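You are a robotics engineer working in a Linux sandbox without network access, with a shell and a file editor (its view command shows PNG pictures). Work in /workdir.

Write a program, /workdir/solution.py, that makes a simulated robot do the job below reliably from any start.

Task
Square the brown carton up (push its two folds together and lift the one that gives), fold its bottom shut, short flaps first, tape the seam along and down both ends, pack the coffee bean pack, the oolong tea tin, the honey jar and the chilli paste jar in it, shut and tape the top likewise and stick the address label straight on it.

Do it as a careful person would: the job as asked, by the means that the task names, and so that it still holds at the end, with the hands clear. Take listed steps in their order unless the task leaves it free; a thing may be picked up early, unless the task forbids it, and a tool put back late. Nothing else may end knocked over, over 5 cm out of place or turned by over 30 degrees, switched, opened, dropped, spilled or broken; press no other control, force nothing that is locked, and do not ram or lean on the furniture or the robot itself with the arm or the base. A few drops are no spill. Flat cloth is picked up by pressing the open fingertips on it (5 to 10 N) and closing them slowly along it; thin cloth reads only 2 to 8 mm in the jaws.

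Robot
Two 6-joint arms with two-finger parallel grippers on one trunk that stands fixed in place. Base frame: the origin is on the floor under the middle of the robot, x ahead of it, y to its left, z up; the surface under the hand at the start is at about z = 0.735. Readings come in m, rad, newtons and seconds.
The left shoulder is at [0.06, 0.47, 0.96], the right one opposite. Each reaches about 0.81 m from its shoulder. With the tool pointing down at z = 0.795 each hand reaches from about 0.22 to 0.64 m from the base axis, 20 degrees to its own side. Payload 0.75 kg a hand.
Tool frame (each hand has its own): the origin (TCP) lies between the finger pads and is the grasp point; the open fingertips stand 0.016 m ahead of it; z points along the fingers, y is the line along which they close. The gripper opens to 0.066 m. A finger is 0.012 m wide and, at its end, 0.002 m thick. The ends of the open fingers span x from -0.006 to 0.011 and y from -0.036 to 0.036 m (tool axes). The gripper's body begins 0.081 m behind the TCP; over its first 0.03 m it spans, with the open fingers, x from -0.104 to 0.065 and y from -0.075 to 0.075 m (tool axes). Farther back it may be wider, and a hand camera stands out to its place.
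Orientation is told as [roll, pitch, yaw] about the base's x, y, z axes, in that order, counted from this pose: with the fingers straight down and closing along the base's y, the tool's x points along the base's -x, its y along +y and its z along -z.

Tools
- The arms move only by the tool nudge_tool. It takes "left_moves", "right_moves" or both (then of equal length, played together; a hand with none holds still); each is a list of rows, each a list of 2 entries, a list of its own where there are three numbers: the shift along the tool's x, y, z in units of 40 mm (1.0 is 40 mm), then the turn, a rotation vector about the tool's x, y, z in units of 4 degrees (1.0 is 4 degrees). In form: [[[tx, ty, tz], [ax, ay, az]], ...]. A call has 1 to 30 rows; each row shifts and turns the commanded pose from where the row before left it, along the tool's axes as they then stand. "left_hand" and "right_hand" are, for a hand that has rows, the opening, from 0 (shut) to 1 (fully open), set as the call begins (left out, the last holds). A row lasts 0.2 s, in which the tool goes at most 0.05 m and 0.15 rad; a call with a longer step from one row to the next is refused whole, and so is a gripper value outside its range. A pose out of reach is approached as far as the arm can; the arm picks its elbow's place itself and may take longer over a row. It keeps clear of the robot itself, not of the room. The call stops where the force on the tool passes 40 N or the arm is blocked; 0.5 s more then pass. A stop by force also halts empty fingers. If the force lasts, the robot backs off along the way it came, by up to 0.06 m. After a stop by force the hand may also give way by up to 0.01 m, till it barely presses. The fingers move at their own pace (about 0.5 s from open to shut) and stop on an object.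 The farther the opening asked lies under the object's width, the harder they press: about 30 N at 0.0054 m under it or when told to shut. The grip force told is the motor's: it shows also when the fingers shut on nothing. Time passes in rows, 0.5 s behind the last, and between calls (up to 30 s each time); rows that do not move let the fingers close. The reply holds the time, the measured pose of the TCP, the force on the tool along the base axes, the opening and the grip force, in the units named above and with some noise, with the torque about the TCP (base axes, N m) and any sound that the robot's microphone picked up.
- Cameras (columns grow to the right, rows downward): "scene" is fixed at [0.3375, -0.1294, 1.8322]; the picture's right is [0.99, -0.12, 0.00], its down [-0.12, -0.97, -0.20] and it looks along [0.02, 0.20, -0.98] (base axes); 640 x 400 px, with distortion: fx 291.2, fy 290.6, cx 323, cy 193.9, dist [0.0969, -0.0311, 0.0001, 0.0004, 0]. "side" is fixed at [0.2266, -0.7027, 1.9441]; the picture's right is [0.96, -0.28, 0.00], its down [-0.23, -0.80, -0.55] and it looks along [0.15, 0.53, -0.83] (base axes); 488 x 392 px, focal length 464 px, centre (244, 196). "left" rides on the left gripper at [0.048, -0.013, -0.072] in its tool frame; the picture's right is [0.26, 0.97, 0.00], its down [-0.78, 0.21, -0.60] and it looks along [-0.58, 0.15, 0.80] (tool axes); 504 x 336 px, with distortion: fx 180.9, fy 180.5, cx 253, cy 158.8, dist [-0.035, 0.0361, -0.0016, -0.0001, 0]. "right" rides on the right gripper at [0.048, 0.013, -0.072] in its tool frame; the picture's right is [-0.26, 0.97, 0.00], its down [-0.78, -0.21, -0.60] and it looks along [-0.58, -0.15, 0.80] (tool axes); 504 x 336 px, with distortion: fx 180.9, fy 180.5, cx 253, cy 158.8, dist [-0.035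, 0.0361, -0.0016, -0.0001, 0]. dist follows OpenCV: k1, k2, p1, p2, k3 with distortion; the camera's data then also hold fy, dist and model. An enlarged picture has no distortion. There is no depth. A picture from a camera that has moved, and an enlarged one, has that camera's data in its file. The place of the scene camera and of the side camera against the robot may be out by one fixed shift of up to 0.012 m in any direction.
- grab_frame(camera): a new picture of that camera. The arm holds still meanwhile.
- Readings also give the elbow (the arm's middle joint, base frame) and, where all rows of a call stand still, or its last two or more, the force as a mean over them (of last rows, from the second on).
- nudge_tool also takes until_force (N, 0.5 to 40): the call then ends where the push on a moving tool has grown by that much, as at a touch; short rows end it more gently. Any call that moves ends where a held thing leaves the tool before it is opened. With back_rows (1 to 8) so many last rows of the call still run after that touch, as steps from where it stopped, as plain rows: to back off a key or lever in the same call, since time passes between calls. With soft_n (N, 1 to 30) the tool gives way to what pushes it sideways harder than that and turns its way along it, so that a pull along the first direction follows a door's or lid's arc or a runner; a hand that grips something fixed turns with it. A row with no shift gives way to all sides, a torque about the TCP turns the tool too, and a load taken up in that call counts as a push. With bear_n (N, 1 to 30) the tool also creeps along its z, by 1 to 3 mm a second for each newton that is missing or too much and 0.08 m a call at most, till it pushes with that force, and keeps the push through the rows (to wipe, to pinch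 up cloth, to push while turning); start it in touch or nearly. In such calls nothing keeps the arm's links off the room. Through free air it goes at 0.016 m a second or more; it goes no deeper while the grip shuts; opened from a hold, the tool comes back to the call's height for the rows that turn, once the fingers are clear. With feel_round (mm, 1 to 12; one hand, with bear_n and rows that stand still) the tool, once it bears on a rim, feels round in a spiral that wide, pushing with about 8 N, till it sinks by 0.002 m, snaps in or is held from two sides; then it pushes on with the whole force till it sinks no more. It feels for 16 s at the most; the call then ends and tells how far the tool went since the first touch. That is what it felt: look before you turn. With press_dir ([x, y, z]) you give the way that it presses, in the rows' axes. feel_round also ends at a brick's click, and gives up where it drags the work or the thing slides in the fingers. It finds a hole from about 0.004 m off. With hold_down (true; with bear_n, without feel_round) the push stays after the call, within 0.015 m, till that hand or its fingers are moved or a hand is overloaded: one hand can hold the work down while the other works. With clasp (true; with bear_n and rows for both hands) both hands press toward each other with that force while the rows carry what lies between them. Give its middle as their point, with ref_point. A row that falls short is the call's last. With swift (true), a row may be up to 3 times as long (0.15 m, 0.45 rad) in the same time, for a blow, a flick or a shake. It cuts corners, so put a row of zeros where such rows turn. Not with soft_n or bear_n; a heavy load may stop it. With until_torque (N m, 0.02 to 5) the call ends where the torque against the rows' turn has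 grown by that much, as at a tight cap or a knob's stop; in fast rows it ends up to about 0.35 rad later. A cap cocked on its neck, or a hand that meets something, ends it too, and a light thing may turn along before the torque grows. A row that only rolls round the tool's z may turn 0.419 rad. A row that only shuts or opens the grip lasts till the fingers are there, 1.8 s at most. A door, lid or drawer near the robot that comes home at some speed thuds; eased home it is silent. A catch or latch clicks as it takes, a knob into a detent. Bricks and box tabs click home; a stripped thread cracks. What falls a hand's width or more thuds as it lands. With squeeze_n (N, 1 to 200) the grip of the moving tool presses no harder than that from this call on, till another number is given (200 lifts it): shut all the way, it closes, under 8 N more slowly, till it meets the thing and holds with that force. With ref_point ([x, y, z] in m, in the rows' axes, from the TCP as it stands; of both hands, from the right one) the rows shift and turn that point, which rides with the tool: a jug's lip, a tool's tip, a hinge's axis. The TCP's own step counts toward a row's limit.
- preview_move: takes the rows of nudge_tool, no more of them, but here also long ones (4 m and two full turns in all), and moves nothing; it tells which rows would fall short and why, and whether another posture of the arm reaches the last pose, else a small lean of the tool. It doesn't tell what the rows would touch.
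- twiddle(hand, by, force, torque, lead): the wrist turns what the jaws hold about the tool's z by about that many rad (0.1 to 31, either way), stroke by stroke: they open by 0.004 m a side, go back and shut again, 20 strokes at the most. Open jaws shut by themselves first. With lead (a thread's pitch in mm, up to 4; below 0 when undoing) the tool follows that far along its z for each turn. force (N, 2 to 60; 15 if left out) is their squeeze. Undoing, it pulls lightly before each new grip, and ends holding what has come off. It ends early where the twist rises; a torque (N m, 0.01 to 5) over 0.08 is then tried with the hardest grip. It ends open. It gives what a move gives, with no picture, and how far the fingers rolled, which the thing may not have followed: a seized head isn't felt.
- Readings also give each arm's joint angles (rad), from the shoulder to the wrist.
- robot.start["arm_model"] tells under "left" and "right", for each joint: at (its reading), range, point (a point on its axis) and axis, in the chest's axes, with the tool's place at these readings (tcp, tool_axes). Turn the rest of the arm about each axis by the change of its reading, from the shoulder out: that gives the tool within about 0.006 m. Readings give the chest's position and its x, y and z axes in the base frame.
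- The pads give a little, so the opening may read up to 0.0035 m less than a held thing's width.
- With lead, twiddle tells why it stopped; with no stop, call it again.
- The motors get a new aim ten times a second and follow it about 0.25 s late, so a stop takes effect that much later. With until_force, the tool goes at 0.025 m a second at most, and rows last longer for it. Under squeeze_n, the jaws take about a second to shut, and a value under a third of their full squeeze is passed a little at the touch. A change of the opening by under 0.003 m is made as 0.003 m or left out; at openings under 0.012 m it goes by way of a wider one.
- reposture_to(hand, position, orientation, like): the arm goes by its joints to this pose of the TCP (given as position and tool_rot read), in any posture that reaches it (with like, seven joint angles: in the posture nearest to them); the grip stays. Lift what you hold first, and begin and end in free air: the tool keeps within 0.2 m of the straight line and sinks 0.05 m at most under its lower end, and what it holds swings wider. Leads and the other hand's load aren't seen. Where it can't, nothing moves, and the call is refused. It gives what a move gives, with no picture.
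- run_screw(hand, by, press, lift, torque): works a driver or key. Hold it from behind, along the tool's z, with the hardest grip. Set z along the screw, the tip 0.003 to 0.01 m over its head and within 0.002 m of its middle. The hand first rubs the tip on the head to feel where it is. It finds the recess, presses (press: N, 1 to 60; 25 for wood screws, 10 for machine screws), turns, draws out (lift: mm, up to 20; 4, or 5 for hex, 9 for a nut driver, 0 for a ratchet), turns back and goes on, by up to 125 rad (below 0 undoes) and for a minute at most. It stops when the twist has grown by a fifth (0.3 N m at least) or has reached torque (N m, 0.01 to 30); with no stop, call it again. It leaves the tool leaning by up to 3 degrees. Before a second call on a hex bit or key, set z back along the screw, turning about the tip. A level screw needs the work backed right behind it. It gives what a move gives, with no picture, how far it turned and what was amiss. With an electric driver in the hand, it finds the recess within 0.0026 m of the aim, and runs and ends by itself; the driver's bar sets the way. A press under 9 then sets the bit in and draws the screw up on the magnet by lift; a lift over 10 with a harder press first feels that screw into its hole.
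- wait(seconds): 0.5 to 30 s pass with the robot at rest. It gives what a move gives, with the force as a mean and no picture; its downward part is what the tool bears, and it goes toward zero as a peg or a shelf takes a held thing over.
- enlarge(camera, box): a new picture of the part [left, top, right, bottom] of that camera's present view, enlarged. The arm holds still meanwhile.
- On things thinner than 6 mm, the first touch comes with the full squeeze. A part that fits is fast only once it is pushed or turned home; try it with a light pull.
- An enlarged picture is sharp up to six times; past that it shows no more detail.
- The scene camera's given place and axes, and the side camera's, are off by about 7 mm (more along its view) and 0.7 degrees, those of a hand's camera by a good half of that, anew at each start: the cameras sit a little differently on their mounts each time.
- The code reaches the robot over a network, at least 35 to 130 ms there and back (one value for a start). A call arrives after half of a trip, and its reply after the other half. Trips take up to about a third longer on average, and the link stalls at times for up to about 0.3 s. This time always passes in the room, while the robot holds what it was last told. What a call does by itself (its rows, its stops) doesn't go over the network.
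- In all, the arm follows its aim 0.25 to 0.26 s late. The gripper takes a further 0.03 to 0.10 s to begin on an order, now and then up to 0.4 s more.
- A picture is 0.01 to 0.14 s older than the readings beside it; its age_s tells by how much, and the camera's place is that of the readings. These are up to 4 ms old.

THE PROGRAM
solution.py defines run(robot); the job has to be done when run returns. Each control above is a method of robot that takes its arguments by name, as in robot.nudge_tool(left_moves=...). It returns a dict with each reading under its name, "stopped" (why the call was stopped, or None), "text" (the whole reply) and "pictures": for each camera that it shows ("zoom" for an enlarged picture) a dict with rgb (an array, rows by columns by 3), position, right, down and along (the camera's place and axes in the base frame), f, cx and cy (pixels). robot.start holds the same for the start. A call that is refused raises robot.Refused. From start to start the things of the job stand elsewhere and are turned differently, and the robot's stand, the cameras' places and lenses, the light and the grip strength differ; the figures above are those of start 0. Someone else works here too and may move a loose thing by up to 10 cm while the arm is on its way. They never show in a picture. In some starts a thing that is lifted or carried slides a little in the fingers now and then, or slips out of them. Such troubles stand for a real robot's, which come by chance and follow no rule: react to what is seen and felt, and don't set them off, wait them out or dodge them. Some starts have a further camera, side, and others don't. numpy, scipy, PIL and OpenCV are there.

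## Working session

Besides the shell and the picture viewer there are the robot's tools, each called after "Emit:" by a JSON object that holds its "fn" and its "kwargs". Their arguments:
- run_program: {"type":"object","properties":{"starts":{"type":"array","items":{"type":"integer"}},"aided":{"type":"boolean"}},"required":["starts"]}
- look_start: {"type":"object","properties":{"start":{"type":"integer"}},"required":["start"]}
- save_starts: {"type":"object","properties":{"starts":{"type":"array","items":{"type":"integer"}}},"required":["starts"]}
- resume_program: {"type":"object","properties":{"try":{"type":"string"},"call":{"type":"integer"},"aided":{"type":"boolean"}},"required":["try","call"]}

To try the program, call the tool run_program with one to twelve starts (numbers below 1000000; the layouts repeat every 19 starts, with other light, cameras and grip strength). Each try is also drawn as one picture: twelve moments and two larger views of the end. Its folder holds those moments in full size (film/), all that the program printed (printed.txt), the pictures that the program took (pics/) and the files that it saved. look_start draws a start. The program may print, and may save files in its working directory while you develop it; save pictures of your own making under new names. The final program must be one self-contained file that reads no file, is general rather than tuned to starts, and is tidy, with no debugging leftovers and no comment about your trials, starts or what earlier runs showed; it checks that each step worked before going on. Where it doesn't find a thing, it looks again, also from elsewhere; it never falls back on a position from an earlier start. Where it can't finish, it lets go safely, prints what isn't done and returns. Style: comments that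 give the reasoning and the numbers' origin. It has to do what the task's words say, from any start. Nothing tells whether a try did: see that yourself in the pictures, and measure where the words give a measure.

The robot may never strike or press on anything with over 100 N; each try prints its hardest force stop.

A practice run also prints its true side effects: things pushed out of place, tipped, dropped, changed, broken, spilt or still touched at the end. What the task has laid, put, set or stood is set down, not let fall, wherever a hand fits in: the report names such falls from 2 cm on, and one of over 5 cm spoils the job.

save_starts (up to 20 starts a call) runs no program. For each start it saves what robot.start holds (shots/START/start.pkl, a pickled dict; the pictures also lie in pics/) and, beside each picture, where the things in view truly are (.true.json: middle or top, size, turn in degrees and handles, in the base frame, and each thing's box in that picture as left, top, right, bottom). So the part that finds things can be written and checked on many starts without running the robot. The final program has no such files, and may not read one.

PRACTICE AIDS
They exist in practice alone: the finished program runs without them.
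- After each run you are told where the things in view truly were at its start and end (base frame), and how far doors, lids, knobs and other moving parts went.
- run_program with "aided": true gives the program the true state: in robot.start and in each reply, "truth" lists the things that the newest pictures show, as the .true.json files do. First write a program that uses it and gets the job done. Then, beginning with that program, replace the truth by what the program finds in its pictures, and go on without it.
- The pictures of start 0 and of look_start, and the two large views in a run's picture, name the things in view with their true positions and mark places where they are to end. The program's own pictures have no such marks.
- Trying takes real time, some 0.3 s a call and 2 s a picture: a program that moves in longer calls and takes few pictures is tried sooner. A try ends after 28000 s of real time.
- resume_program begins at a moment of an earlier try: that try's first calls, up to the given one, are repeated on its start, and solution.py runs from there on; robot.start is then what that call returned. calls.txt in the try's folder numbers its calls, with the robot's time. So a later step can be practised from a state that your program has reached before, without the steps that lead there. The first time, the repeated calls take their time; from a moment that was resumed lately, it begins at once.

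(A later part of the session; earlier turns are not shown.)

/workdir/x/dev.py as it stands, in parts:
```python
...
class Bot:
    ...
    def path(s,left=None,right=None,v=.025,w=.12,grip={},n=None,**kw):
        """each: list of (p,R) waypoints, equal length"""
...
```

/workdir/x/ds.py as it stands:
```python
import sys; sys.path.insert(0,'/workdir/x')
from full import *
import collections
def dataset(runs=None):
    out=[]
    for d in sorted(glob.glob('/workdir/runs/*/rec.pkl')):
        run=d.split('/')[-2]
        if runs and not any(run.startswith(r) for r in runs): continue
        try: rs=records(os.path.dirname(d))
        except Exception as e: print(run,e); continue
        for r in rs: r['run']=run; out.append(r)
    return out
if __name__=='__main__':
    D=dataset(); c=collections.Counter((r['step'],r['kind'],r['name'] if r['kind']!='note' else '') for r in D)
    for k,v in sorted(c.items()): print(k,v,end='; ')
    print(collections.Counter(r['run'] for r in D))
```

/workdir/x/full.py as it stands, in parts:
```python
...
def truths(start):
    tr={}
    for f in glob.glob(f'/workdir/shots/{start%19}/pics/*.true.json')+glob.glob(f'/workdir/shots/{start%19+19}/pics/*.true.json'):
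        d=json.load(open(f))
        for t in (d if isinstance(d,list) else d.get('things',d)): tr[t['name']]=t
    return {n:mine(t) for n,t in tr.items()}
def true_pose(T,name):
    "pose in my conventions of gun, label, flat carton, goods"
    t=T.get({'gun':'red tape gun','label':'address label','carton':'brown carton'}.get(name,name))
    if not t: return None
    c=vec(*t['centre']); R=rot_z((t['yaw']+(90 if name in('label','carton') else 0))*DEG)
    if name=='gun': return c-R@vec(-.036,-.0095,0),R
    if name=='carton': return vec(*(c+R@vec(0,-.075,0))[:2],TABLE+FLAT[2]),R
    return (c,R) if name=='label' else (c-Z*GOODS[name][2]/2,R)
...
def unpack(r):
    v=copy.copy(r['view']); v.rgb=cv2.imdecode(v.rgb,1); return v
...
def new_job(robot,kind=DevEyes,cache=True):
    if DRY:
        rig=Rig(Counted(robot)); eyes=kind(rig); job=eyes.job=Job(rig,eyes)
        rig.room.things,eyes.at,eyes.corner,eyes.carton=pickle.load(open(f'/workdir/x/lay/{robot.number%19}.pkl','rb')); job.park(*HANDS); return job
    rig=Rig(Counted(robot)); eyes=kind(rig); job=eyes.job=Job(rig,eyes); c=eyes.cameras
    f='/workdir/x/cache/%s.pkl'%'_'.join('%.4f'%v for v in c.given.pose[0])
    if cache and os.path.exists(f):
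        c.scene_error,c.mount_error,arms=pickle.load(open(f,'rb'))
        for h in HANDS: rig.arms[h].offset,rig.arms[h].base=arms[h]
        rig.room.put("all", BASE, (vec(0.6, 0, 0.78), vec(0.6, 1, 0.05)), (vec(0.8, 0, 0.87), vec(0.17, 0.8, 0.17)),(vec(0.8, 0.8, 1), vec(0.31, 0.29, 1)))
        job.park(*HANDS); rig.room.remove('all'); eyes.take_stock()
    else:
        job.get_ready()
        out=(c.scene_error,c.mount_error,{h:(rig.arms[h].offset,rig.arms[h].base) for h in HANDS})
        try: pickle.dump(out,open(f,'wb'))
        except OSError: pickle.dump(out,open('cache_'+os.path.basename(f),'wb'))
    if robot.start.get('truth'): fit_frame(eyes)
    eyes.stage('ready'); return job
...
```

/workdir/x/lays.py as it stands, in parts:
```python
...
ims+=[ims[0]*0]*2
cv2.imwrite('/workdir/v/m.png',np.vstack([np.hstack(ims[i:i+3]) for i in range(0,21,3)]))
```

Emit:
{"fn": "run_program", "kwargs": {"starts": [0,1,2,3,6,7,9,16], "aided": true}}

```text
start 0: the program ran to its end; ended at 340 s after 234 calls; force stops 0; side effects: none; picture: runs/100_start0/film.png
truly, at the start (base frame, m): brown carton middle [0.418, 0.085, 0.737], turned -91.0 degrees; coffee bean pack middle [0.379, 0.392, 0.779], turned 102.0 degrees; brown carton inside top [0.373, 0.085, 0.813], turned -91.0 degrees; oolong tea tin middle [0.36, 0.48, 0.776], turned 102.0 degrees; honey jar middle [0.467, 0.41, 0.771], turned 102.0 degrees; chilli paste jar middle [0.448, 0.498, 0.765], turned 102.0 degrees; address label middle [0.444, -0.406, 0.81], turned -90.0 degrees; flat produce tray middle [0.413, 0.445, 0.742], turned 102.0 degrees; brown carton back bottom flap middle [0.327, -0.064, 0.746], turned to 0.0 degrees (shut 90.0, open 0.0); brown carton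 front bottom flap middle [0.329, 0.086, 0.737], turned to 0.0 degrees (shut 90.0, open 0.0); brown carton back wall middle [0.416, -0.065, 0.746], turned to 178.0 degrees (shut 90.0, open 0.0); brown carton left bottom flap middle [0.334, 0.121, 0.743], turned to 0.0 degrees (shut 90.0, open 0.0); brown carton left wall middle [0.419, 0.12, 0.743], turned to 2.0 degrees (shut 90.0, open 0.0); brown carton back top flap middle [0.504, -0.067, 0.746], turned to 0.0 degrees (shut 90.0, open 0.0); brown carton front top flap middle [0.507, 0.083, 0.737], turned to 0.0 degrees (shut 90.0, open 0.0); brown carton left top flap middle [0.504, 0.118, 0.743], turned to 0.0 degrees (shut 90.0, open 0.0)
truly, at the end (base frame, m): brown carton middle [0.335, 0.007, 0.861], turned -89.0 degrees; coffee bean pack middle [0.379, 0.392, 0.779], turned 102.0 degrees; brown carton inside top [0.411, 0.008, 0.906], turned -89.0 degrees; oolong tea tin middle [0.36, 0.48, 0.776], turned 102.0 degrees; honey jar middle [0.467, 0.41, 0.771], turned 102.0 degrees; chilli paste jar middle [0.448, 0.498, 0.765], turned 102.0 degrees; address label middle [0.444, -0.406, 0.81], turned -90.0 degrees; brown carton left bottom flap middle [0.409, 0.08, 0.91], turned to 88.0 degrees (shut 90.0, open 0.0); brown carton front bottom flap middle [0.365, 0.007, 0.936], turned to 52.2 degrees (shut 90.0, open 0.0); brown carton back bottom flap middle [0.459, 0.006, 0.937], turned to 50.1 degrees (shut 90.0, open 0.0); brown carton left wall middle [0.41, 0.118, 0.861], turned to 88.7 degrees (shut 90.0, open 0.0); brown carton back wall middle [0.488, 0.006, 0.861], turned to 91.3 degrees (shut 90.0, open 0.0); brown carton right bottom flap middle [0.413, -0.067, 0.91], turned to 87.9 degrees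 (shut 90.0, open 0.0); brown carton left top flap middle [0.41, 0.119, 0.777], turned to -0.6 degrees (shut 90.0, open 0.0); brown carton right wall middle [0.414, -0.105, 0.861], turned to 88.7 degrees (shut 90.0, open 0.0); brown carton front top flap middle [0.335, 0.007, 0.773], turned to 1.0 degrees (shut 90.0, open 0.0)
truly, parts that move: brown carton back bottom flap turns from 90 (shut) to 0 (open) degrees: 0 at the start, -3.6 to 90.3 on the way, 50.1 at the end; brown carton front bottom flap turns from 90 (shut) to 0 (open) degrees: 0 at the start, -5.8 to 90.3 on the way, 52.2 at the end; brown carton back wall turns from 90 (shut) to 0 (open) degrees: 178 at the start, 45 to 178 on the way, 91.3 at the end; brown carton left bottom flap turns from 90 (shut) to 0 (open) degrees: 0 at the start, -0.3 to 95.1 on the way, 88 at the end; brown carton left wall turns from 90 (shut) to 0 (open) degrees: 2 at the start, 2 to 135 on the way, 88.7 at the end; brown carton back top flap turns from 90 (shut) to 0 (open) degrees: 0 at the start, -0.7 to 2 on the way, 2 at the end; brown carton front top flap turns from 90 (shut) to 0 (open) degrees: 0 at the start, -2 to 1.6 on the way, 1 at the end; brown carton left top flap turns from 90 (shut) to 0 (open) degrees: 0 at the start, -0.7 to 0 on the way, -0.6 at the end

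start 1: the program ran to its end; ended at 327 s after 207 calls; force stops 0; side effects: pc carton back bottom is still touched; pc carton front bottom is still touched; picture: runs/100_start1/film.png
truly, at the start (base frame, m): brown carton middle [0.374, 0.029, 0.737], turned -87.0 degrees; coffee bean pack middle [0.33, 0.372, 0.779], turned 70.0 degrees; brown carton inside top [0.329, 0.027, 0.813], turned -87.0 degrees; oolong tea tin middle [0.362, 0.456, 0.776], turned 70.0 degrees; honey jar middle [0.414, 0.34, 0.771], turned 70.0 degrees; chilli paste jar middle [0.446, 0.424, 0.765], turned 70.0 degrees; address label middle [0.394, -0.456, 0.81], turned -90.0 degrees; brown carton left bottom flap middle [0.288, 0.06, 0.743], turned to 0.0 degrees (shut 90.0, open 0.0); brown carton front bottom flap middle [0.285, 0.025, 0.737], turned to 0.0 degrees (shut 90.0, open 0.0); flat produce tray middle [0.388, 0.398, 0.742], turned 70.0 degrees; brown carton left wall middle [0.372, 0.064, 0.743], turned to 2.0 degrees (shut 90.0, open 0.0); brown carton back bottom flap middle [0.292, -0.125, 0.746], turned to 0.0 degrees (shut 90.0, open 0.0); brown carton back wall middle [0.381, -0.121, 0.746], turned to 178.0 degrees (shut 90.0, open 0.0); brown carton left top flap middle [0.457, 0.068, 0.743], turned to 0.0 degrees (shut 90.0, open 0.0); brown carton right wall middle [0.382, -0.156, 0.739], turned to 2.0 degrees (shut 90.0, open 0.0); brown carton front top flap middle [0.463, 0.033, 0.737], turned to 0.0 degrees (shut 90.0, open 0.0)
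truly, at the end (base frame, m): brown carton middle [0.325, 0.006, 0.861], turned -87.0 degrees; coffee bean pack middle [0.33, 0.372, 0.779], turned 70.0 degrees; brown carton inside top [0.402, 0.01, 0.906], turned -87.0 degrees; oolong tea tin middle [0.362, 0.456, 0.776], turned 70.0 degrees; honey jar middle [0.414, 0.34, 0.771], turned 70.0 degrees; chilli paste jar middle [0.446, 0.424, 0.765], turned 70.0 degrees; address label middle [0.394, -0.456, 0.81], turned -90.0 degrees; brown carton left bottom flap middle [0.397, 0.081, 0.908], turned to 89.7 degrees (shut 90.0, open 0.0); brown carton left wall middle [0.396, 0.119, 0.861], turned to 88.1 degrees (shut 90.0, open 0.0); brown carton back bottom flap middle [0.441, 0.008, 0.914], turned to 86.7 degrees (shut 90.0, open 0.0); brown carton front bottom flap middle [0.363, 0.008, 0.913], turned to 88.9 degrees (shut 90.0, open 0.0); brown carton back wall middle [0.479, 0.01, 0.861], turned to 91.9 degrees (shut 90.0, open 0.0); brown carton right bottom flap middle [0.408, -0.066, 0.908], turned to 89.6 degrees (shut 90.0, open 0.0); brown carton left top flap middle [0.396, 0.119, 0.777], turned to 0.0 degrees (shut 90.0, open 0.0); red tape gun middle [0.387, -0.342, 0.762], turned 45.0 degrees; brown carton back top flap middle [0.478, 0.01, 0.773], turned to 2.1 degrees (shut 90.0, open 0.0)
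truly, parts that move: brown carton left bottom flap turns from 90 (shut) to 0 (open) degrees: 0 at the start, -0.9 to 94.4 on the way, 89.7 at the end; brown carton front bottom flap turns from 90 (shut) to 0 (open) degrees: 0 at the start, -1.5 to 90.3 on the way, 88.9 at the end; brown carton left wall turns from 90 (shut) to 0 (open) degrees: 2 at the start, 2 to 135 on the way, 88.1 at the end; brown carton back bottom flap turns from 90 (shut) to 0 (open) degrees: 0 at the start, -0.9 to 90.3 on the way, 86.7 at the end; brown carton back wall turns from 90 (shut) to 0 (open) degrees: 178 at the start, 45 to 178 on the way, 91.9 at the end; brown carton left top flap turns from 90 (shut) to 0 (open) degrees: 0 at the start, 0 to 0 on the way, 0 at the end; brown carton right wall turns from 90 (shut) to 0 (open) degrees: 2 at the start, 2 to 135 on the way, 88 at the end; brown carton front top flap turns from 90 (shut) to 0 (open) degrees: 0 at the start, -1.1 to 1.4 on the way, 0.4 at the end

start 2: the program ran to its end; ended at 399 s after 261 calls; force stops 0; side effects: pc carton back bottom is still touched; pc carton front bottom is still touched; picture: runs/100_start2/film.png
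truly, at the start (base frame, m): brown carton middle [0.421, 0.072, 0.737], turned -95.0 degrees; coffee bean pack middle [0.436, 0.263, 0.779], turned 171.0 degrees; brown carton inside top [0.377, 0.076, 0.813], turned -95.0 degrees; oolong tea tin middle [0.347, 0.278, 0.776], turned 171.0 degrees; honey jar middle [0.451, 0.352, 0.771], turned 171.0 degrees; chilli paste jar middle [0.362, 0.367, 0.765], turned 171.0 degrees; address label middle [0.444, -0.406, 0.81], turned -90.0 degrees; brown carton back bottom flap middle [0.319, -0.069, 0.746], turned to 0.0 degrees (shut 90.0, open 0.0); brown carton back wall middle [0.408, -0.077, 0.746], turned to 178.0 degrees (shut 90.0, open 0.0); brown carton front bottom flap middle [0.333, 0.08, 0.737], turned to 0.0 degrees (shut 90.0, open 0.0); brown carton back top flap middle [0.496, -0.086, 0.746], turned to 0.0 degrees (shut 90.0, open 0.0); brown carton left bottom flap middle [0.34, 0.115, 0.743], turned to 0.0 degrees (shut 90.0, open 0.0); brown carton left wall middle [0.425, 0.107, 0.743], turned to 2.0 degrees (shut 90.0, open 0.0); brown carton front top flap middle [0.51, 0.064, 0.737], turned to 0.0 degrees (shut 90.0, open 0.0); brown carton left top flap middle [0.509, 0.099, 0.743], turned to 0.0 degrees (shut 90.0, open 0.0); red tape gun middle [0.455, -0.261, 0.764], turned 1.0 degrees
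truly, at the end (base frame, m): brown carton middle [0.332, -0.016, 0.861], turned -90.0 degrees; coffee bean pack middle [0.436, 0.263, 0.779], turned 171.0 degrees; brown carton inside top [0.409, -0.016, 0.906], turned -90.0 degrees; oolong tea tin middle [0.347, 0.278, 0.776], turned 171.0 degrees; honey jar middle [0.451, 0.352, 0.771], turned 171.0 degrees; chilli paste jar middle [0.362, 0.367, 0.765], turned 171.0 degrees; address label middle [0.444, -0.406, 0.81], turned -90.0 degrees; brown carton left bottom flap middle [0.41, 0.057, 0.908], turned to 89.9 degrees (shut 90.0, open 0.0); brown carton left wall middle [0.41, 0.096, 0.861], turned to 90.1 degrees (shut 90.0, open 0.0); brown carton back bottom flap middle [0.448, -0.016, 0.914], turned to 87.7 degrees (shut 90.0, open 0.0); brown carton front bottom flap middle [0.371, -0.016, 0.912], turned to 90.2 degrees (shut 90.0, open 0.0); brown carton right bottom flap middle [0.409, -0.09, 0.908], turned to 89.9 degrees (shut 90.0, open 0.0); brown carton back wall middle [0.486, -0.016, 0.861], turned to 89.9 degrees (shut 90.0, open 0.0); brown carton right wall middle [0.409, -0.128, 0.861], turned to 90.1 degrees (shut 90.0, open 0.0); brown carton left top flap middle [0.41, 0.097, 0.777], turned to -1.4 degrees (shut 90.0, open 0.0); brown carton back top flap middle [0.485, -0.016, 0.773], turned to 1.1 degrees (shut 90.0, open 0.0)
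truly, parts that move: brown carton back bottom flap turns from 90 (shut) to 0 (open) degrees: 0 at the start, -6.2 to 90.3 on the way, 87.7 at the end; brown carton back wall turns from 90 (shut) to 0 (open) degrees: 178 at the start, 45 to 178 on the way, 89.9 at the end; brown carton front bottom flap turns from 90 (shut) to 0 (open) degrees: 0 at the start, -5.4 to 90.3 on the way, 90.2 at the end; brown carton back top flap turns from 90 (shut) to 0 (open) degrees: 0 at the start, -0.2 to 2.7 on the way, 1.1 at the end; brown carton left bottom flap turns from 90 (shut) to 0 (open) degrees: 0 at the start, -11.1 to 90 on the way, 89.9 at the end; brown carton left wall turns from 90 (shut) to 0 (open) degrees: 2 at the start, 2 to 135 on the way, 90.1 at the end; brown carton front top flap turns from 90 (shut) to 0 (open) degrees: 0 at the start, -3.5 to 2.5 on the way, 0.5 at the end; brown carton left top flap turns from 90 (shut) to 0 (open) degrees: 0 at the start, -1.9 to 0 on the way, -1.4 at the end

start 3: the program ran to its end; ended at 1002 s after 590 calls; force stops 0; side effects: pc carton back top is still touched; pc carton front top is still touched; picture: runs/100_start3/film.png
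truly, at the start (base frame, m): brown carton middle [0.373, 0.016, 0.737], turned -91.0 degrees; coffee bean pack middle [0.516, 0.232, 0.779], turned -172.0 degrees; brown carton inside top [0.329, 0.017, 0.813], turned -91.0 degrees; oolong tea tin middle [0.427, 0.219, 0.776], turned -172.0 degrees; honey jar middle [0.503, 0.321, 0.771], turned -172.0 degrees; chilli paste jar middle [0.414, 0.308, 0.765], turned -172.0 degrees; address label middle [0.394, -0.456, 0.81], turned -90.0 degrees; brown carton back wall middle [0.37, -0.133, 0.746], turned to 178.0 degrees (shut 90.0, open 0.0); brown carton back bottom flap middle [0.282, -0.132, 0.746], turned to 0.0 degrees (shut 90.0, open 0.0); brown carton left wall middle [0.374, 0.051, 0.743], turned to 2.0 degrees (shut 90.0, open 0.0); brown carton front bottom flap middle [0.285, 0.018, 0.737], turned to 0.0 degrees (shut 90.0, open 0.0); brown carton back top flap middle [0.459, -0.135, 0.746], turned to 0.0 degrees (shut 90.0, open 0.0); brown carton left bottom flap middle [0.289, 0.053, 0.743], turned to 0.0 degrees (shut 90.0, open 0.0); brown carton front top flap middle [0.462, 0.015, 0.737], turned to 0.0 degrees (shut 90.0, open 0.0); brown carton left top flap middle [0.459, 0.05, 0.743], turned to 0.0 degrees (shut 90.0, open 0.0); flat produce tray middle [0.465, 0.27, 0.742], turned -172.0 degrees
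truly, at the end (base frame, m): brown carton middle [0.319, 0.021, 0.787], turned 89.0 degrees; coffee bean pack middle [0.399, -0.072, 0.781], turned 179.0 degrees; oolong tea tin middle [0.396, 0.091, 0.778], turned -3.0 degrees; honey jar middle [0.397, 0.028, 0.769], turned -85.0 degrees; chilli paste jar middle [0.396, -0.024, 0.767], turned -144.0 degrees; address label middle [0.394, -0.456, 0.81], turned -90.0 degrees; brown carton right top flap middle [0.396, 0.094, 0.834], turned to 89.6 degrees (shut 90.0, open 0.0); brown carton right wall middle [0.397, 0.132, 0.787], turned to 90.2 degrees (shut 90.0, open 0.0); brown carton back top flap middle [0.435, 0.019, 0.84], turned to 87.7 degrees (shut 90.0, open 0.0); brown carton front top flap middle [0.357, 0.021, 0.839], turned to 89.2 degrees (shut 90.0, open 0.0); red tape gun middle [0.405, -0.292, 0.764], turned 4.0 degrees; brown carton back wall middle [0.473, 0.019, 0.787], turned to 89.8 degrees (shut 90.0, open 0.0); brown carton back bottom flap middle [0.434, 0.019, 0.737], turned to 90.0 degrees (shut 90.0, open 0.0); brown carton front bottom flap middle [0.357, 0.021, 0.737], turned to 90.0 degrees (shut 90.0, open 0.0); brown carton left top flap middle [0.395, -0.054, 0.834], turned to 89.6 degrees (shut 90.0, open 0.0); label feeder middle [0.42, -0.456, 0.772], turned -90.0 degrees
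truly, parts that move: brown carton back wall turns from 90 (shut) to 0 (open) degrees: 178 at the start, 45 to 178 on the way, 89.8 at the end; brown carton back bottom flap turns from 90 (shut) to 0 (open) degrees: 0 at the start, -1.1 to 90.3 on the way, 90 at the end; brown carton left wall turns from 90 (shut) to 0 (open) degrees: 2 at the start, 2 to 135 on the way, 90.3 at the end; brown carton front bottom flap turns from 90 (shut) to 0 (open) degrees: 0 at the start, -0.1 to 90.3 on the way, 90 at the end; brown carton back top flap turns from 90 (shut) to 0 (open) degrees: 0 at the start, -58.9 to 90.3 on the way, 87.7 at the end; brown carton left bottom flap turns from 90 (shut) to 0 (open) degrees: 0 at the start, -10.6 to 90 on the way, 89.7 at the end; brown carton front top flap turns from 90 (shut) to 0 (open) degrees: 0 at the start, -58.8 to 90.3 on the way, 89.2 at the end; brown carton left top flap turns from 90 (shut) to 0 (open) degrees: 0 at the start, -45.8 to 91.7 on the way, 89.6 at the end

start 6: the program ran to its end; ended at 585 s after 357 calls; force stops 0; side effects: none; picture: runs/100_start6/film.png
truly, at the start (base frame, m): brown carton middle [0.445, 0.229, 0.737], turned -90.0 degrees; coffee bean pack middle [0.482, 0.45, 0.779], turned -158.0 degrees; brown carton inside top [0.4, 0.229, 0.813], turned -90.0 degrees; oolong tea tin middle [0.399, 0.417, 0.776], turned -158.0 degrees; honey jar middle [0.449, 0.533, 0.771], turned -158.0 degrees; chilli paste jar middle [0.366, 0.5, 0.765], turned -158.0 degrees; address label middle [0.444, -0.256, 0.81], turned -90.0 degrees; flat produce tray middle [0.424, 0.475, 0.742], turned -158.0 degrees; label feeder middle [0.47, -0.256, 0.772], turned -90.0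 degrees; brown carton left bottom flap middle [0.36, 0.264, 0.743], turned to 0.0 degrees (shut 90.0, open 0.0); brown carton left wall middle [0.445, 0.264, 0.743], turned to 2.0 degrees (shut 90.0, open 0.0); brown carton front bottom flap middle [0.356, 0.229, 0.737], turned to 0.0 degrees (shut 90.0, open 0.0); brown carton left top flap middle [0.53, 0.264, 0.743], turned to 0.0 degrees (shut 90.0, open 0.0)
truly, at the end (base frame, m): brown carton middle [0.476, 0.115, 0.861], turned 93.0 degrees; coffee bean pack middle [0.482, 0.45, 0.779], turned -158.0 degrees; brown carton inside top [0.399, 0.111, 0.906], turned 93.0 degrees; oolong tea tin middle [0.399, 0.417, 0.776], turned -158.0 degrees; honey jar middle [0.449, 0.533, 0.771], turned -158.0 degrees; chilli paste jar middle [0.366, 0.5, 0.765], turned -158.0 degrees; address label middle [0.444, -0.256, 0.81], turned -90.0 degrees; brown carton right bottom flap middle [0.395, 0.184, 0.908], turned to 90.0 degrees (shut 90.0, open 0.0); brown carton right wall middle [0.393, 0.222, 0.861], turned to 90.3 degrees (shut 90.0, open 0.0); brown carton front bottom flap middle [0.437, 0.113, 0.912], turned to 90.1 degrees (shut 90.0, open 0.0); brown carton back bottom flap middle [0.36, 0.108, 0.912], turned to 90.3 degrees (shut 90.0, open 0.0); brown carton back wall middle [0.322, 0.106, 0.861], turned to 89.7 degrees (shut 90.0, open 0.0); brown carton left bottom flap middle [0.402, 0.037, 0.908], turned to 90.0 degrees (shut 90.0, open 0.0); brown carton right top flap middle [0.393, 0.222, 0.777], turned to 1.2 degrees (shut 90.0, open 0.0); brown carton left wall middle [0.404, -0.001, 0.861], turned to 90.3 degrees (shut 90.0, open 0.0); brown carton back top flap middle [0.322, 0.106, 0.773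], turned to -0.7 degrees (shut 90.0, open 0.0)
truly, parts that move: brown carton left bottom flap turns from 90 (shut) to 0 (open) degrees: 0 at the start, -10.6 to 90.8 on the way, 90 at the end; brown carton left wall turns from 90 (shut) to 0 (open) degrees: 2 at the start, 2 to 135 on the way, 90.3 at the end; brown carton front bottom flap turns from 90 (shut) to 0 (open) degrees: 0 at the start, -0.1 to 90.3 on the way, 90.1 at the end; brown carton left top flap turns from 90 (shut) to 0 (open) degrees: 0 at the start, 0 to 1.1 on the way, 0.2 at the end; brown carton front top flap turns from 90 (shut) to 0 (open) degrees: 0 at the start, -0.3 to 2.1 on the way, 0.9 at the end; brown carton back wall turns from 90 (shut) to 0 (open) degrees: 178 at the start, 45 to 178 on the way, 89.7 at the end; brown carton back bottom flap turns from 90 (shut) to 0 (open) degrees: 0 at the start, 0 to 90.3 on the way, 90.3 at the end; brown carton back top flap turns from 90 (shut) to 0 (open) degrees: 0 at the start, -3.2 to 1.7 on the way, -0.7 at the end

start 7: the program ran to its end; ended at 293 s after 208 calls; force stops 0; side effects: pc carton back bottom is still touched; pc carton front bottom is still touched; pc gun is still touched; picture: runs/100_start7/film.png
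truly, at the start (base frame, m): brown carton middle [0.361, 0.13, 0.737], turned -91.0 degrees; coffee bean pack middle [0.369, 0.528, 0.779], turned -28.0 degrees; brown carton inside top [0.316, 0.131, 0.813], turned -91.0 degrees; oolong tea tin middle [0.449, 0.486, 0.776], turned -28.0 degrees; honey jar middle [0.327, 0.449, 0.771], turned -28.0 degrees; chilli paste jar middle [0.406, 0.406, 0.765], turned -28.0 degrees; address label middle [0.394, -0.356, 0.81], turned -90.0 degrees; label feeder middle [0.42, -0.356, 0.772], turned -90.0 degrees; red tape gun middle [0.419, -0.195, 0.764], turned 4.0 degrees; flat produce tray middle [0.388, 0.467, 0.742], turned -28.0 degrees; brown carton left bottom flap middle [0.276, 0.166, 0.743], turned to 0.0 degrees (shut 90.0, open 0.0); brown carton left wall middle [0.361, 0.165, 0.743], turned to 2.0 degrees (shut 90.0, open 0.0); brown carton front bottom flap middle [0.272, 0.131, 0.737], turned to 0.0 degrees (shut 90.0, open 0.0)
truly, at the end (base frame, m): brown carton middle [0.318, 0.017, 0.861], turned -89.0 degrees; coffee bean pack middle [0.369, 0.528, 0.779], turned -28.0 degrees; brown carton inside top [0.395, 0.018, 0.906], turned -89.0 degrees; oolong tea tin middle [0.449, 0.486, 0.776], turned -28.0 degrees; honey jar middle [0.327, 0.449, 0.771], turned -28.0 degrees; chilli paste jar middle [0.406, 0.406, 0.765], turned -28.0 degrees; address label middle [0.394, -0.356, 0.81], turned -90.0 degrees; brown carton left bottom flap middle [0.394, 0.091, 0.908], turned to 90.0 degrees (shut 90.0, open 0.0); brown carton left wall middle [0.394, 0.129, 0.861], turned to 88.8 degrees (shut 90.0, open 0.0); brown carton front bottom flap middle [0.357, 0.018, 0.912], turned to 90.3 degrees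 (shut 90.0, open 0.0); brown carton back bottom flap middle [0.434, 0.016, 0.913], turned to 88.4 degrees (shut 90.0, open 0.0); red tape gun middle [0.439, -0.223, 0.836], turned 29.0 degrees; brown carton back wall middle [0.472, 0.016, 0.861], turned to 91.2 degrees (shut 90.0, open 0.0); brown carton right bottom flap middle [0.397, -0.057, 0.908], turned to 90.0 degrees (shut 90.0, open 0.0); brown carton left top flap middle [0.394, 0.129, 0.777], turned to 0.0 degrees (shut 90.0, open 0.0); brown carton right wall middle [0.397, -0.095, 0.861], turned to 88.8 degrees (shut 90.0, open 0.0)
truly, parts that move: brown carton left bottom flap turns from 90 (shut) to 0 (open) degrees: 0 at the start, -0.2 to 90 on the way, 90 at the end; brown carton left wall turns from 90 (shut) to 0 (open) degrees: 2 at the start, 2 to 135 on the way, 88.8 at the end; brown carton front bottom flap turns from 90 (shut) to 0 (open) degrees: 0 at the start, -0.3 to 90.3 on the way, 90.3 at the end; brown carton left top flap turns from 90 (shut) to 0 (open) degrees: 0 at the start, 0 to 0 on the way, 0 at the end; brown carton front top flap turns from 90 (shut) to 0 (open) degrees: 0 at the start, -0.5 to 2.4 on the way, 0.9 at the end; brown carton back wall turns from 90 (shut) to 0 (open) degrees: 178 at the start, 45 to 178 on the way, 91.2 at the end; brown carton back bottom flap turns from 90 (shut) to 0 (open) degrees: 0 at the start, -0.6 to 90.3 on the way, 88.4 at the end; brown carton back top flap turns from 90 (shut) to 0 (open) degrees: 0 at the start, 0 to 1.6 on the way, 1.6 at the end

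start 9: the program ran to its end; ended at 386 s after 252 calls; force stops 1, the hardest at 41 N; side effects: none; picture: runs/100_start9/film.png
truly, at the start (base frame, m): brown carton middle [0.475, 0.043, 0.737], turned -84.0 degrees; coffee bean pack middle [0.486, 0.291, 0.779], turned 117.0 degrees; brown carton inside top [0.431, 0.038, 0.813], turned -84.0 degrees; oolong tea tin middle [0.445, 0.371, 0.776], turned 117.0 degrees; honey jar middle [0.566, 0.332, 0.771], turned 117.0 degrees; chilli paste jar middle [0.525, 0.412, 0.765], turned 117.0 degrees; address label middle [0.494, -0.456, 0.81], turned -90.0 degrees; flat produce tray middle [0.505, 0.351, 0.742], turned 117.0 degrees; brown carton left bottom flap middle [0.387, 0.069, 0.743], turned to 0.0 degrees (shut 90.0, open 0.0); brown carton left wall middle [0.472, 0.078, 0.743], turned to 2.0 degrees (shut 90.0, open 0.0); brown carton back bottom flap middle [0.402, -0.116, 0.746], turned to 0.0 degrees (shut 90.0, open 0.0); brown carton left top flap middle [0.556, 0.086, 0.743], turned to 0.0 degrees (shut 90.0, open 0.0); brown carton front bottom flap middle [0.387, 0.034, 0.737], turned to 0.0 degrees (shut 90.0, open 0.0); brown carton front top flap middle [0.564, 0.052, 0.737], turned to 0.0 degrees (shut 90.0, open 0.0); brown carton back wall middle [0.491, -0.106, 0.746], turned to 178.0 degrees (shut 90.0, open 0.0); brown carton back top flap middle [0.579, -0.097, 0.746], turned to 0.0 degrees (shut 90.0, open 0.0)
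truly, at the end (base frame, m): brown carton middle [0.355, 0.148, 0.861], turned -97.0 degrees; coffee bean pack middle [0.488, 0.304, 0.779], turned 116.0 degrees; brown carton inside top [0.431, 0.138, 0.906], turned -97.0 degrees; oolong tea tin middle [0.449, 0.385, 0.776], turned 116.0 degrees; honey jar middle [0.569, 0.343, 0.771], turned 116.0 degrees; chilli paste jar middle [0.53, 0.425, 0.765], turned 116.0 degrees; address label middle [0.494, -0.456, 0.81], turned -90.0 degrees; brown carton front bottom flap middle [0.385, 0.144, 0.935], turned to 52.7 degrees (shut 90.0, open 0.0); brown carton back bottom flap middle [0.477, 0.126, 0.936], turned to 50.8 degrees (shut 90.0, open 0.0); red tape gun middle [0.504, -0.299, 0.764], turned 0.0 degrees; brown carton right bottom flap middle [0.423, 0.062, 0.909], turned to 88.7 degrees (shut 90.0, open 0.0); brown carton left bottom flap middle [0.438, 0.208, 0.909], turned to 88.7 degrees (shut 90.0, open 0.0); label feeder middle [0.52, -0.456, 0.772], turned -90.0 degrees; brown carton right wall middle [0.417, 0.024, 0.861], turned to 87.5 degrees (shut 90.0, open 0.0); brown carton back wall middle [0.507, 0.123, 0.861], turned to 92.5 degrees (shut 90.0, open 0.0); brown carton left wall middle [0.445, 0.246, 0.861], turned to 87.5 degrees (shut 90.0, open 0.0)
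truly, parts that move: brown carton left bottom flap turns from 90 (shut) to 0 (open) degrees: 0 at the start, -10.4 to 90 on the way, 88.7 at the end; brown carton left wall turns from 90 (shut) to 0 (open) degrees: 2 at the start, 2 to 135 on the way, 87.5 at the end; brown carton back bottom flap turns from 90 (shut) to 0 (open) degrees: 0 at the start, -2.2 to 90.3 on the way, 50.8 at the end; brown carton left top flap turns from 90 (shut) to 0 (open) degrees: 0 at the start, -0.4 to 0 on the way, -0.4 at the end; brown carton front bottom flap turns from 90 (shut) to 0 (open) degrees: 0 at the start, -0.9 to 90.3 on the way, 52.7 at the end; brown carton front top flap turns from 90 (shut) to 0 (open) degrees: 0 at the start, -0.7 to 1.6 on the way, -0.7 at the end; brown carton back wall turns from 90 (shut) to 0 (open) degrees: 178 at the start, 45 to 178 on the way, 92.5 at the end; brown carton back top flap turns from 90 (shut) to 0 (open) degrees: 0 at the start, 0 to 1.3 on the way, 1.3 at the end

start 16: the program ran to its end; ended at 360 s after 229 calls; force stops 0; side effects: pc carton back bottom is still touched; pc carton front bottom is still touched; pc gun is still touched; picture: runs/100_start16/film.png
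truly, at the start (base frame, m): brown carton middle [0.42, 0.117, 0.737], turned -93.0 degrees; coffee bean pack middle [0.439, 0.409, 0.779], turned 16.0 degrees; brown carton inside top [0.375, 0.12, 0.813], turned -93.0 degrees; oolong tea tin middle [0.526, 0.434, 0.776], turned 16.0 degrees; honey jar middle [0.464, 0.322, 0.771], turned 16.0 degrees; chilli paste jar middle [0.551, 0.347, 0.765], turned 16.0 degrees; address label middle [0.444, -0.356, 0.81], turned -90.0 degrees; brown carton back bottom flap middle [0.323, -0.027, 0.746], turned to 0.0 degrees (shut 90.0, open 0.0); brown carton left bottom flap middle [0.337, 0.157, 0.743], turned to 0.0 degrees (shut 90.0, open 0.0); brown carton back wall middle [0.412, -0.032, 0.746], turned to 178.0 degrees (shut 90.0, open 0.0); brown carton left wall middle [0.422, 0.153, 0.743], turned to 2.0 degrees (shut 90.0, open 0.0); brown carton front bottom flap middle [0.331, 0.122, 0.737], turned to 0.0 degrees (shut 90.0, open 0.0); flat produce tray middle [0.495, 0.378, 0.742], turned 16.0 degrees; brown carton left top flap middle [0.506, 0.148, 0.743], turned to 0.0 degrees (shut 90.0, open 0.0); brown carton back top flap middle [0.5, -0.037, 0.746], turned to 0.0 degrees (shut 90.0, open 0.0); brown carton front top flap middle [0.508, 0.113, 0.737], turned to 0.0 degrees (shut 90.0, open 0.0)
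truly, at the end (base frame, m): brown carton middle [0.336, 0.039, 0.861], turned -88.0 degrees; coffee bean pack middle [0.439, 0.409, 0.779], turned 16.0 degrees; brown carton inside top [0.412, 0.041, 0.906], turned -88.0 degrees; oolong tea tin middle [0.526, 0.434, 0.776], turned 16.0 degrees; honey jar middle [0.464, 0.322, 0.771], turned 16.0 degrees; chilli paste jar middle [0.551, 0.347, 0.765], turned 16.0 degrees; address label middle [0.444, -0.356, 0.81], turned -90.0 degrees; brown carton left bottom flap middle [0.409, 0.112, 0.908], turned to 90.0 degrees (shut 90.0, open 0.0); red tape gun middle [0.379, -0.151, 0.786], turned 21.0 degrees; brown carton front bottom flap middle [0.374, 0.04, 0.912], turned to 90.3 degrees (shut 90.0, open 0.0); brown carton back bottom flap middle [0.451, 0.036, 0.914], turned to 87.4 degrees (shut 90.0, open 0.0); brown carton left wall middle [0.409, 0.15, 0.861], turned to 87.4 degrees (shut 90.0, open 0.0); brown carton back wall middle [0.489, 0.037, 0.861], turned to 92.6 degrees (shut 90.0, open 0.0); brown carton right top flap middle [0.416, -0.067, 0.777], turned to 10.1 degrees (shut 90.0, open 0.0); brown carton right bottom flap middle [0.416, -0.035, 0.908], turned to 90.0 degrees (shut 90.0, open 0.0); brown carton right wall middle [0.416, -0.074, 0.861], turned to 87.4 degrees (shut 90.0, open 0.0)
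truly, parts that move: brown carton back bottom flap turns from 90 (shut) to 0 (open) degrees: 0 at the start, -1.6 to 90.3 on the way, 87.4 at the end; brown carton left bottom flap turns from 90 (shut) to 0 (open) degrees: 0 at the start, -0.2 to 96.8 on the way, 90 at the end; brown carton back wall turns from 90 (shut) to 0 (open) degrees: 178 at the start, 45 to 178 on the way, 92.6 at the end; brown carton left wall turns from 90 (shut) to 0 (open) degrees: 2 at the start, 2 to 135 on the way, 87.4 at the end; brown carton front bottom flap turns from 90 (shut) to 0 (open) degrees: 0 at the start, -2.5 to 90.3 on the way, 90.3 at the end; brown carton left top flap turns from 90 (shut) to 0 (open) degrees: 0 at the start, -0.1 to 0 on the way, -0.1 at the end; brown carton back top flap turns from 90 (shut) to 0 (open) degrees: 0 at the start, -0.2 to 1.4 on the way, 1.4 at the end; brown carton front top flap turns from 90 (shut) to 0 (open) degrees: 0 at the start, -0.6 to 1.9 on the way, -0.2 at the end
```

```bash
cd /workdir; for s in 0 1 2 3 6 7 9 16; do echo == $s; grep -v "^CK\|CHOICE.* 1.0 \|heard\|^ *File\|^    [~^ ]*$" runs/100_start$s/log.txt | tail -9 | sed 's/up \[0 0 0 0\] low \[0 0 0 0\]//; s/low \[[^]]*\]//; s/array//g; s/  */ /g; s/\[ /[/g' | cut -c1-230; done
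```

```text
== 0
 (no gun truth)
 > #219 on wall: [0.411 0.008 0.912] yaw 3.0 tilt 0 skew 1 up [80 85 90 89] [9 -3 23] [1 0 -1] [0.066, 0.0]
 (no gun truth)
 > #229 rolled: [0.411 0.008 0.912] yaw 3.0 tilt 0 skew 1 up [78 84 89 89] [9 -3 25] [0 1 0] [0.066, 0.0]
 (no gun truth)
 CHOICE put the tape gun back -0.4 None
WHY put the tape gun back -6.23 0 | right slack 0.47 @0/2 table -75@0 b22
TROUBLE tape1 there is no room or reach to put the tape gun back
 > #234 trouble: [0.411 0.012 0.912] yaw 1.7 tilt 0 skew 1 up [50 52 88 88] [3 -1 26] [-2 -1 1] [0.0656, 0.0]
== 1
 CARTON [0.396 0.01 0.912] yaw 3.8 tilt 0 skew 2 up [46 53 89 88] off [0 0 0]
 LOOK gun 0.93 [0.4636 -0.2847 0.764 ] moved [0. 0. 0.] err None
#203 t=325.3 r [0.39 -0.31 0.928] e[1 -7 -2] r[-0.2 -0.1 -0.8] F[0.6 0.6 0.4] w0.0 23.7 q[0.43 0.11 1.88 0. 1.14 -2.7 ]
 GUN phi -6.9 at [-0.0012 -0.026 0.1571] wobble [12.9 23.7] res [0. 0. 4. 1. 2. 3.] w 0.0
 CARTON [0.397 0.009 0.912] yaw 3.7 tilt 0 skew 2 up [87 89 90 90] off [1 -1 0]
 CHOICE tape the wall -0.4 None
WHY tape the wall -2.27 -50 | right slack 0.58 @5/6 platfo -27@0 b10
TROUBLE tape1 there is no room or reach to tape the wall
 > #207 trouble: [0.397 0.009 0.912] yaw 3.7 tilt 0 skew 2 up [87 89 90 90] [7 -3 19] [0 0 0] [0.0655, 0.0]
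== 2
 CARTON [0.425 -0.015 0.912] yaw 0.4 tilt 0 skew -0 up [45 50 87 87] off [1 0 0]
 CARTON [0.425 -0.015 0.912] yaw 0.4 tilt 0 skew -0 up [45 50 87 87] off [0 0 0]
 CARTON [0.402 -0.014 0.912] yaw -0.0 tilt 0 skew -0 up [45 50 87 87] off [2 1 0]
 CARTON [0.402 -0.014 0.912] yaw -0.0 tilt 0 skew -0 up [45 50 87 87] off [0 0 0]
 LOOK gun 0.86 [0.4695 -0.2887 0.764 ] moved [-15. -42. 0.] err None
 CHOICE take the tape gun -0.4 None
WHY take the tape gun -1.42 0 | right slack 0.11 @0/10 [0.4 0.3 2. 0. 0.9 -2.9]label -17@3 b3
TROUBLE tape1 there is no room or reach to take the tape gun
 > #261 trouble: [0.403 -0.014 0.912] yaw 0.1 tilt 0 skew -0 up [88 90 90 90] [4 -4 19] [-1 1 6] [0.0644, 0.0]
== 3
 LOOK gun 0.26 [0.4437 -0.2805 0.764 ] moved [-3. 11. 0.] err None
#586 t=1000.2 r [0.373 -0.312 0.928] e[1 -2 -95] r[0.1 -0.3 -0.6] F[0.8 1.1 0.1] w0.0 16.6 q[0.46 0.24 2.08 0.03 0.81 -2.72]
 !! ['tape', 'take_gun', 'play'] ['stopped in row 5 (right hand): the held thing left the tool; the commanded pose is now the measured one']
 GUN phi 0.0 at [-0.067 -0.026 0.0675] wobble [-0.1 -0.2] res [-1. -0. 2. 1. 0. 1.] w 0.0
 CARTON [0.397 0.017 0.838] yaw -0.8 tilt 0 skew 0 up [88 89 90 90] off [0 0 0]
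 CHOICE tape the wall -0.4 None
WHY tape the wall -2.45 -50 | right slack 0.47 @0/6 platfo -29@1 b19
TROUBLE tape2 there is no room or reach to tape the wall
 > #590 trouble: [0.397 0.017 0.838] yaw -0.8 tilt 0 skew 0 up [88 89 90 90] [6 -6 19] [0 0 0] [0.0651, 0.0]
== 6
#344 t=566.6 r [0.412 -0.053 1.121] e[1 0 -3] r[-0.4 0.8 0.4] F[-0.4 -0.1 -2.3] w0.0 26.2 q[1.23 0.32 1.6 -1.74 1.14 2.02]
 !! ['tape', 'strip', 'swing'] ['reposture']
 (no gun truth)
 > #352 rolled: [0.408 0.101 0.912] yaw 2.9 tilt 0 skew -0 up [90 90 90 90] [7 -6 17] [0 -1 0] [0.0659, 0.0]
 (no gun truth)
 CHOICE put the tape gun back -0.4 None
WHY put the tape gun back -2.33 0 | right slack 0.74 @0/2 platfo -5@0 b30 label -28@0 b32
TROUBLE tape1 there is no room or reach to put the tape gun back
 > #357 trouble: [0.403 0.105 0.912] yaw 2.2 tilt 0 skew -0 up [90 90 90 90] [2 -2 -1] [-1 -1 1] [0.0659, 0.0]
== 7
 CARTON [0.405 0.02 0.912] yaw 1.2 tilt 0 skew 2 up [45 52 88 88] off [0 0 0]
 CARTON [0.405 0.02 0.912] yaw 1.2 tilt 0 skew 2 up [45 52 88 88] off [0 0 0]
 LOOK gun 0.19 [0.4647 -0.1795 0.764 ] moved [-0. -1. 0.] err None
 GUN phi -27.1 at [0.0771 -0.026 0.0459] wobble [-34.1 -95.5] res [-3. 4. 3. 6. -0. 1.] w 0.0052
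 CARTON [0.406 0.019 0.912] yaw 1.3 tilt 0 skew 1 up [88 90 90 90] off [1 0 0]
 CHOICE tape the wall -0.4 None
WHY tape the wall -2.29 -50 | right slack 0.07 @0/6 [1.2 1. 1.9 -2. 2.1 2. ]platfo -27@2 b34
TROUBLE tape1 there is no room or reach to tape the wall
 > #208 trouble: [0.406 0.019 0.912] yaw 1.3 tilt 0 skew 1 up [88 90 90 90] [3 -3 18] [-3 4 -8] [0.0651, 0.0052]
== 9
#231 t=352.2 r [0.41 -0.171 1.119] e[3 0 -12] r[-0.7 1.2 -0.7] F[2.5 3.5 -4.6] w0.0218 24.5 q[1.05 -0.02 2.09 -1.79 0.99 2.18]
 !! ['tape', 'strip', 'swing'] ['reposture']
 GUN phi 38.2 at [-0.0704 -0.026 0.0084] wobble [0.1 -2.8] res [-1. 0. 1. 0. 0. -1.] w 0.0218
 > #239 rolled: [0.427 0.14 0.912] yaw -7.1 tilt 0 skew 3 up [65 72 89 89] [20 6 36] [0 0 -2] [0.0659, 0.0218]
 GUN phi 38.0 at [-0.0704 -0.026 0.0086] wobble [-0.3 0. ] res [0. 0. 1. -0. 0. -1.] w 0.0218
 CHOICE put the tape gun back 0.72 0
 CARTON [0.426 0.133 0.912] yaw -7.0 tilt 0 skew 3 up [51 53 89 89] off [18 149 0]
TROUBLE tape1 DEV: carton is not as expected: [0.408 -0.016 0.912] yaw 3.2 tilt 0 skew 1 up [88 90 90 90] 
 > #251 trouble: [0.426 0.133 0.912] yaw -7.0 tilt 0 skew 3 up [51 53 89 89] [15 13 45] [4 3 7] [0.0659, 0.04]
== 16
 REFUSED reposture right [1.1337 0.0728 1.927 -1.7842 1.1146 2.0853] [1.1969 0.65 2.2983 -2.0722 1.0873 -0.6598] it found no way there; nothing moved
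#224 t=358.5 r [0.41 -0.143 1.119] e[-63 -33 -330] r[143.8 22.3 -31. ] F[-1.6 -10. -1.9] w0.0217 33.0 q[1.2 0.65 2.3 -2.07 1.09 -0.66]
 !! ['tape', 'strip', 'swing'] ["right hand out of reach, approached as far as the arm can: row 1 (row 1: the arm would meet the robot's body; short by 0.025 m and 0.122 rad)"]
 REFUSED reposture right [1.1337 0.0728 1.927 -1.7842 1.1146 2.0853] [1.1973 0.6507 2.2979 -2.072 1.0873 -0.6595] it found no way there; nothing moved
#225 t=359.5 r [0.41 -0.143 1.119] e[-63 -33 -330] r[143.8 22.2 -31.1] F[-2.1 -10.8 -1.5] w0.0217 33.3 q[1.2 0.65 2.3 -2.07 1.09 -0.66]
 !! ['tape', 'strip', 'swing'] ["right hand out of reach, approached as far as the arm can: row 1 (row 1: the arm would meet the robot's body; short by 0.025 m and 0.122 rad)"]
 REFUSED reposture right [1.1337 0.0728 1.927 -1.7842 1.1146 2.0853] [1.1978 0.6502 2.2963 -2.0685 1.0854 -0.6616] it found no way there; nothing moved
TROUBLE tape1 the right arm does not get into the posture it needs
 > #226 trouble: [0.41 0.041 0.912] yaw 2.3 tilt 0 skew 3 up [87 90 90 90] [11 4 19] [0 0 0] [0.0655, 0.0217]
```

```bash
cd /workdir && for s in 0 1 2 3 6 7 9 16; do echo == $s; grep "STOCK gun\|LOOK gun\|GUN phi\|FRAME\|MOVED\|left the tool" runs/100_start$s/log.txt | tail -12| sed 's/  */ /g' | cut -c1-130 | awk '!/GUN phi/ || n++<1'; python3 - <<E
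import sys; sys.path.insert(0,'x')
from full import *
t=truths($s).get('red tape gun'); print(' true',t and (true_pose({'red tape gun':t},'gun')[0],t['yaw']))
E
done
cat > x/k25.py <<'E'
import sys; sys.path.insert(0,'/workdir/x')
from ds import *
ims=[]
for r in dataset(['100']):
    if r['kind']=='look' and r['name']=='gun':
        v=unpack(r); im=cv2.resize(v.rgb,(400,250)); cv2.putText(im,r['run'][4:]+' '+str(r['n']),(3,14),0,.5,(255,255,0),1); ims.append(im)
ims+= [ims[0]*0]*(-len(ims)%4)
cv2.imwrite('/workdir/v/m.png',np.vstack([np.hstack(ims[i:i+4]) for i in range(0,len(ims),4)])[...,::-1])
E
python3 x/k25.py
```

```text
== 0
 STOCK gun 0.83 [ 0.4942 -0.2324 0.764 ] -2.6
FRAME [ 0.8283 -0.0009 -0.0005] res [ 0. 2. -0. -1. -1. 2. -0. -1. 0. 0. 0. -0.]
 LOOK gun 0.81 [ 0.4937 -0.2325 0.764 ] moved [-0. -0. 0.] err None
 !! ['tape', 'take_gun', 'play'] ['stopped in row 8 (right hand): the held thing left the tool; the commanded pose is now the meas
 GUN phi -2.8 at [-0.0462 -0.026 0.1058] wobble [13. -0.9] res [-1. 0. 2. 1. 0. 2.] w 0.0
 true None
== 1
 STOCK gun 0.94 [ 0.4633 -0.2849 0.764 ] -0.6
FRAME [ 0.3336 -0.0052 -0.0012] res [ -0. 1. 0. -1. -251. -168. 0. 0. -0. 0. 1. 1.]
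 LOOK gun 0.93 [ 0.4636 -0.2847 0.764 ] moved [0. 0. 0.] err None
 !! ['tape', 'take_gun', 'play'] ['heard: thud', 'stopped in row 11 (right hand): the held thing left the tool; the commanded pose
 GUN phi -6.9 at [-0.0012 -0.026 0.1571] wobble [12.9 23.7] res [0. 0. 4. 1. 2. 3.] w 0.0
 true None
== 2
 STOCK gun 0.83 [ 0.4848 -0.2466 0.764 ] 2.8
FRAME [ 0.3995 -0.0059 -0.0009] res [ 0. 1. 0. -0. -1. -1. 1. 1. 1. 0. -1. -1.]
 LOOK gun 0.86 [ 0.4695 -0.2887 0.764 ] moved [-15. -42. 0.] err None
 true (array([ 0.4908, -0.2509,  0.764 ]), 1.0)
== 3
 GUN phi 40.8 at [-0.0815 -0.026 -0. ] wobble [-0.6 0.6] res [ 0. -1. 0. 0. -1. -1.] w 0.0218
 LOOK gun 0.45 [ 0.4463 -0.2911 0.764 ] moved [-4. 6. 0.] err None
 !! ['begin', 'travel', 'swing'] ['stopped in row 10 (right hand): the held thing left the tool; the commanded pose is now the mea
 !! MOVED carton [0.025 0.227]
 LOOK gun 0.26 [ 0.4437 -0.2805 0.764 ] moved [-3. 11. 0.] err None
 !! ['tape', 'take_gun', 'play'] ['stopped in row 5 (right hand): the held thing left the tool; the commanded pose is now the meas
 true (array([ 0.4518, -0.2959,  0.764 ]), 1.0)
== 6
 STOCK gun 0.87 [ 0.5017 -0.0936 0.764 ] 2.4
FRAME [-0.7137 0.003 -0.0003] res [-0. 1. 0. -2. -0. -0. 0. 0. 2. 1. -1. -0.]
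 LOOK gun 0.85 [ 0.5021 -0.0979 0.764 ] moved [ 0. -4. 0.] err None
 GUN phi 1.7 at [-0.073 -0.026 0.0032] wobble [2.3 0.2] res [-1. 1. -0. 1. 1. -0.] w 0.0216
 LOOK gun -0.18 [ 0.3605 -0.1227 0.764 ] moved [-142. -25. 0.] err None
 true None
== 7
 STOCK gun 0.84 [ 0.465 -0.1785 0.764 ] 4.8
FRAME [ 0.4853 0.0108 -0.0008] res [-1. 1. 0. -1. -1. -1. -1. -0. 1. 1. 1. 0.]
 LOOK gun 0.19 [ 0.4647 -0.1795 0.764 ] moved [-0. -1. 0.] err None
 GUN phi -27.1 at [ 0.0771 -0.026 0.0459] wobble [-34.1 -95.5] res [-3. 4. 3. 6. -0. 1.] w 0.0052
 true (array([ 0.4542, -0.183 ,  0.764 ]), 4.0)
== 9
 STOCK gun 0.93 [ 0.5314 -0.2952 0.764 ] 2.3
FRAME [ 0.072 -0.0051 -0.0025] res [-0. 1. 0. 0. -0. 0. 0. 0. 1. -1. -1. -1.]
 LOOK gun 0.91 [ 0.5318 -0.295 0.764 ] moved [0. 0. 0.] err None
 GUN phi 2.1 at [-0.0727 -0.026 0.005 ] wobble [-4.3 -0. ] res [-1. -1. -0. 1. -0. -0.] w 0.0218
 true None
== 16
 STOCK gun 0.85 [ 0.4812 -0.1936 0.764 ] 1.2
FRAME [ 0.5063 -0.0024 -0.0001] res [ 0. -1. -0. 1. -0. -0. -0. -0. 1. -0. -0. 1.]
 LOOK gun 0.7 [ 0.4814 -0.1962 0.764 ] moved [ 0. -3. 0.] err None
 GUN phi 2.9 at [-0.0732 -0.026 0.0046] wobble [-1.5 -0.3] res [-1. -1. 0. 1. -0. -0.] w 0.0217
 true (array([ 0.482 , -0.1985,  0.764 ]), 0.0)
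```

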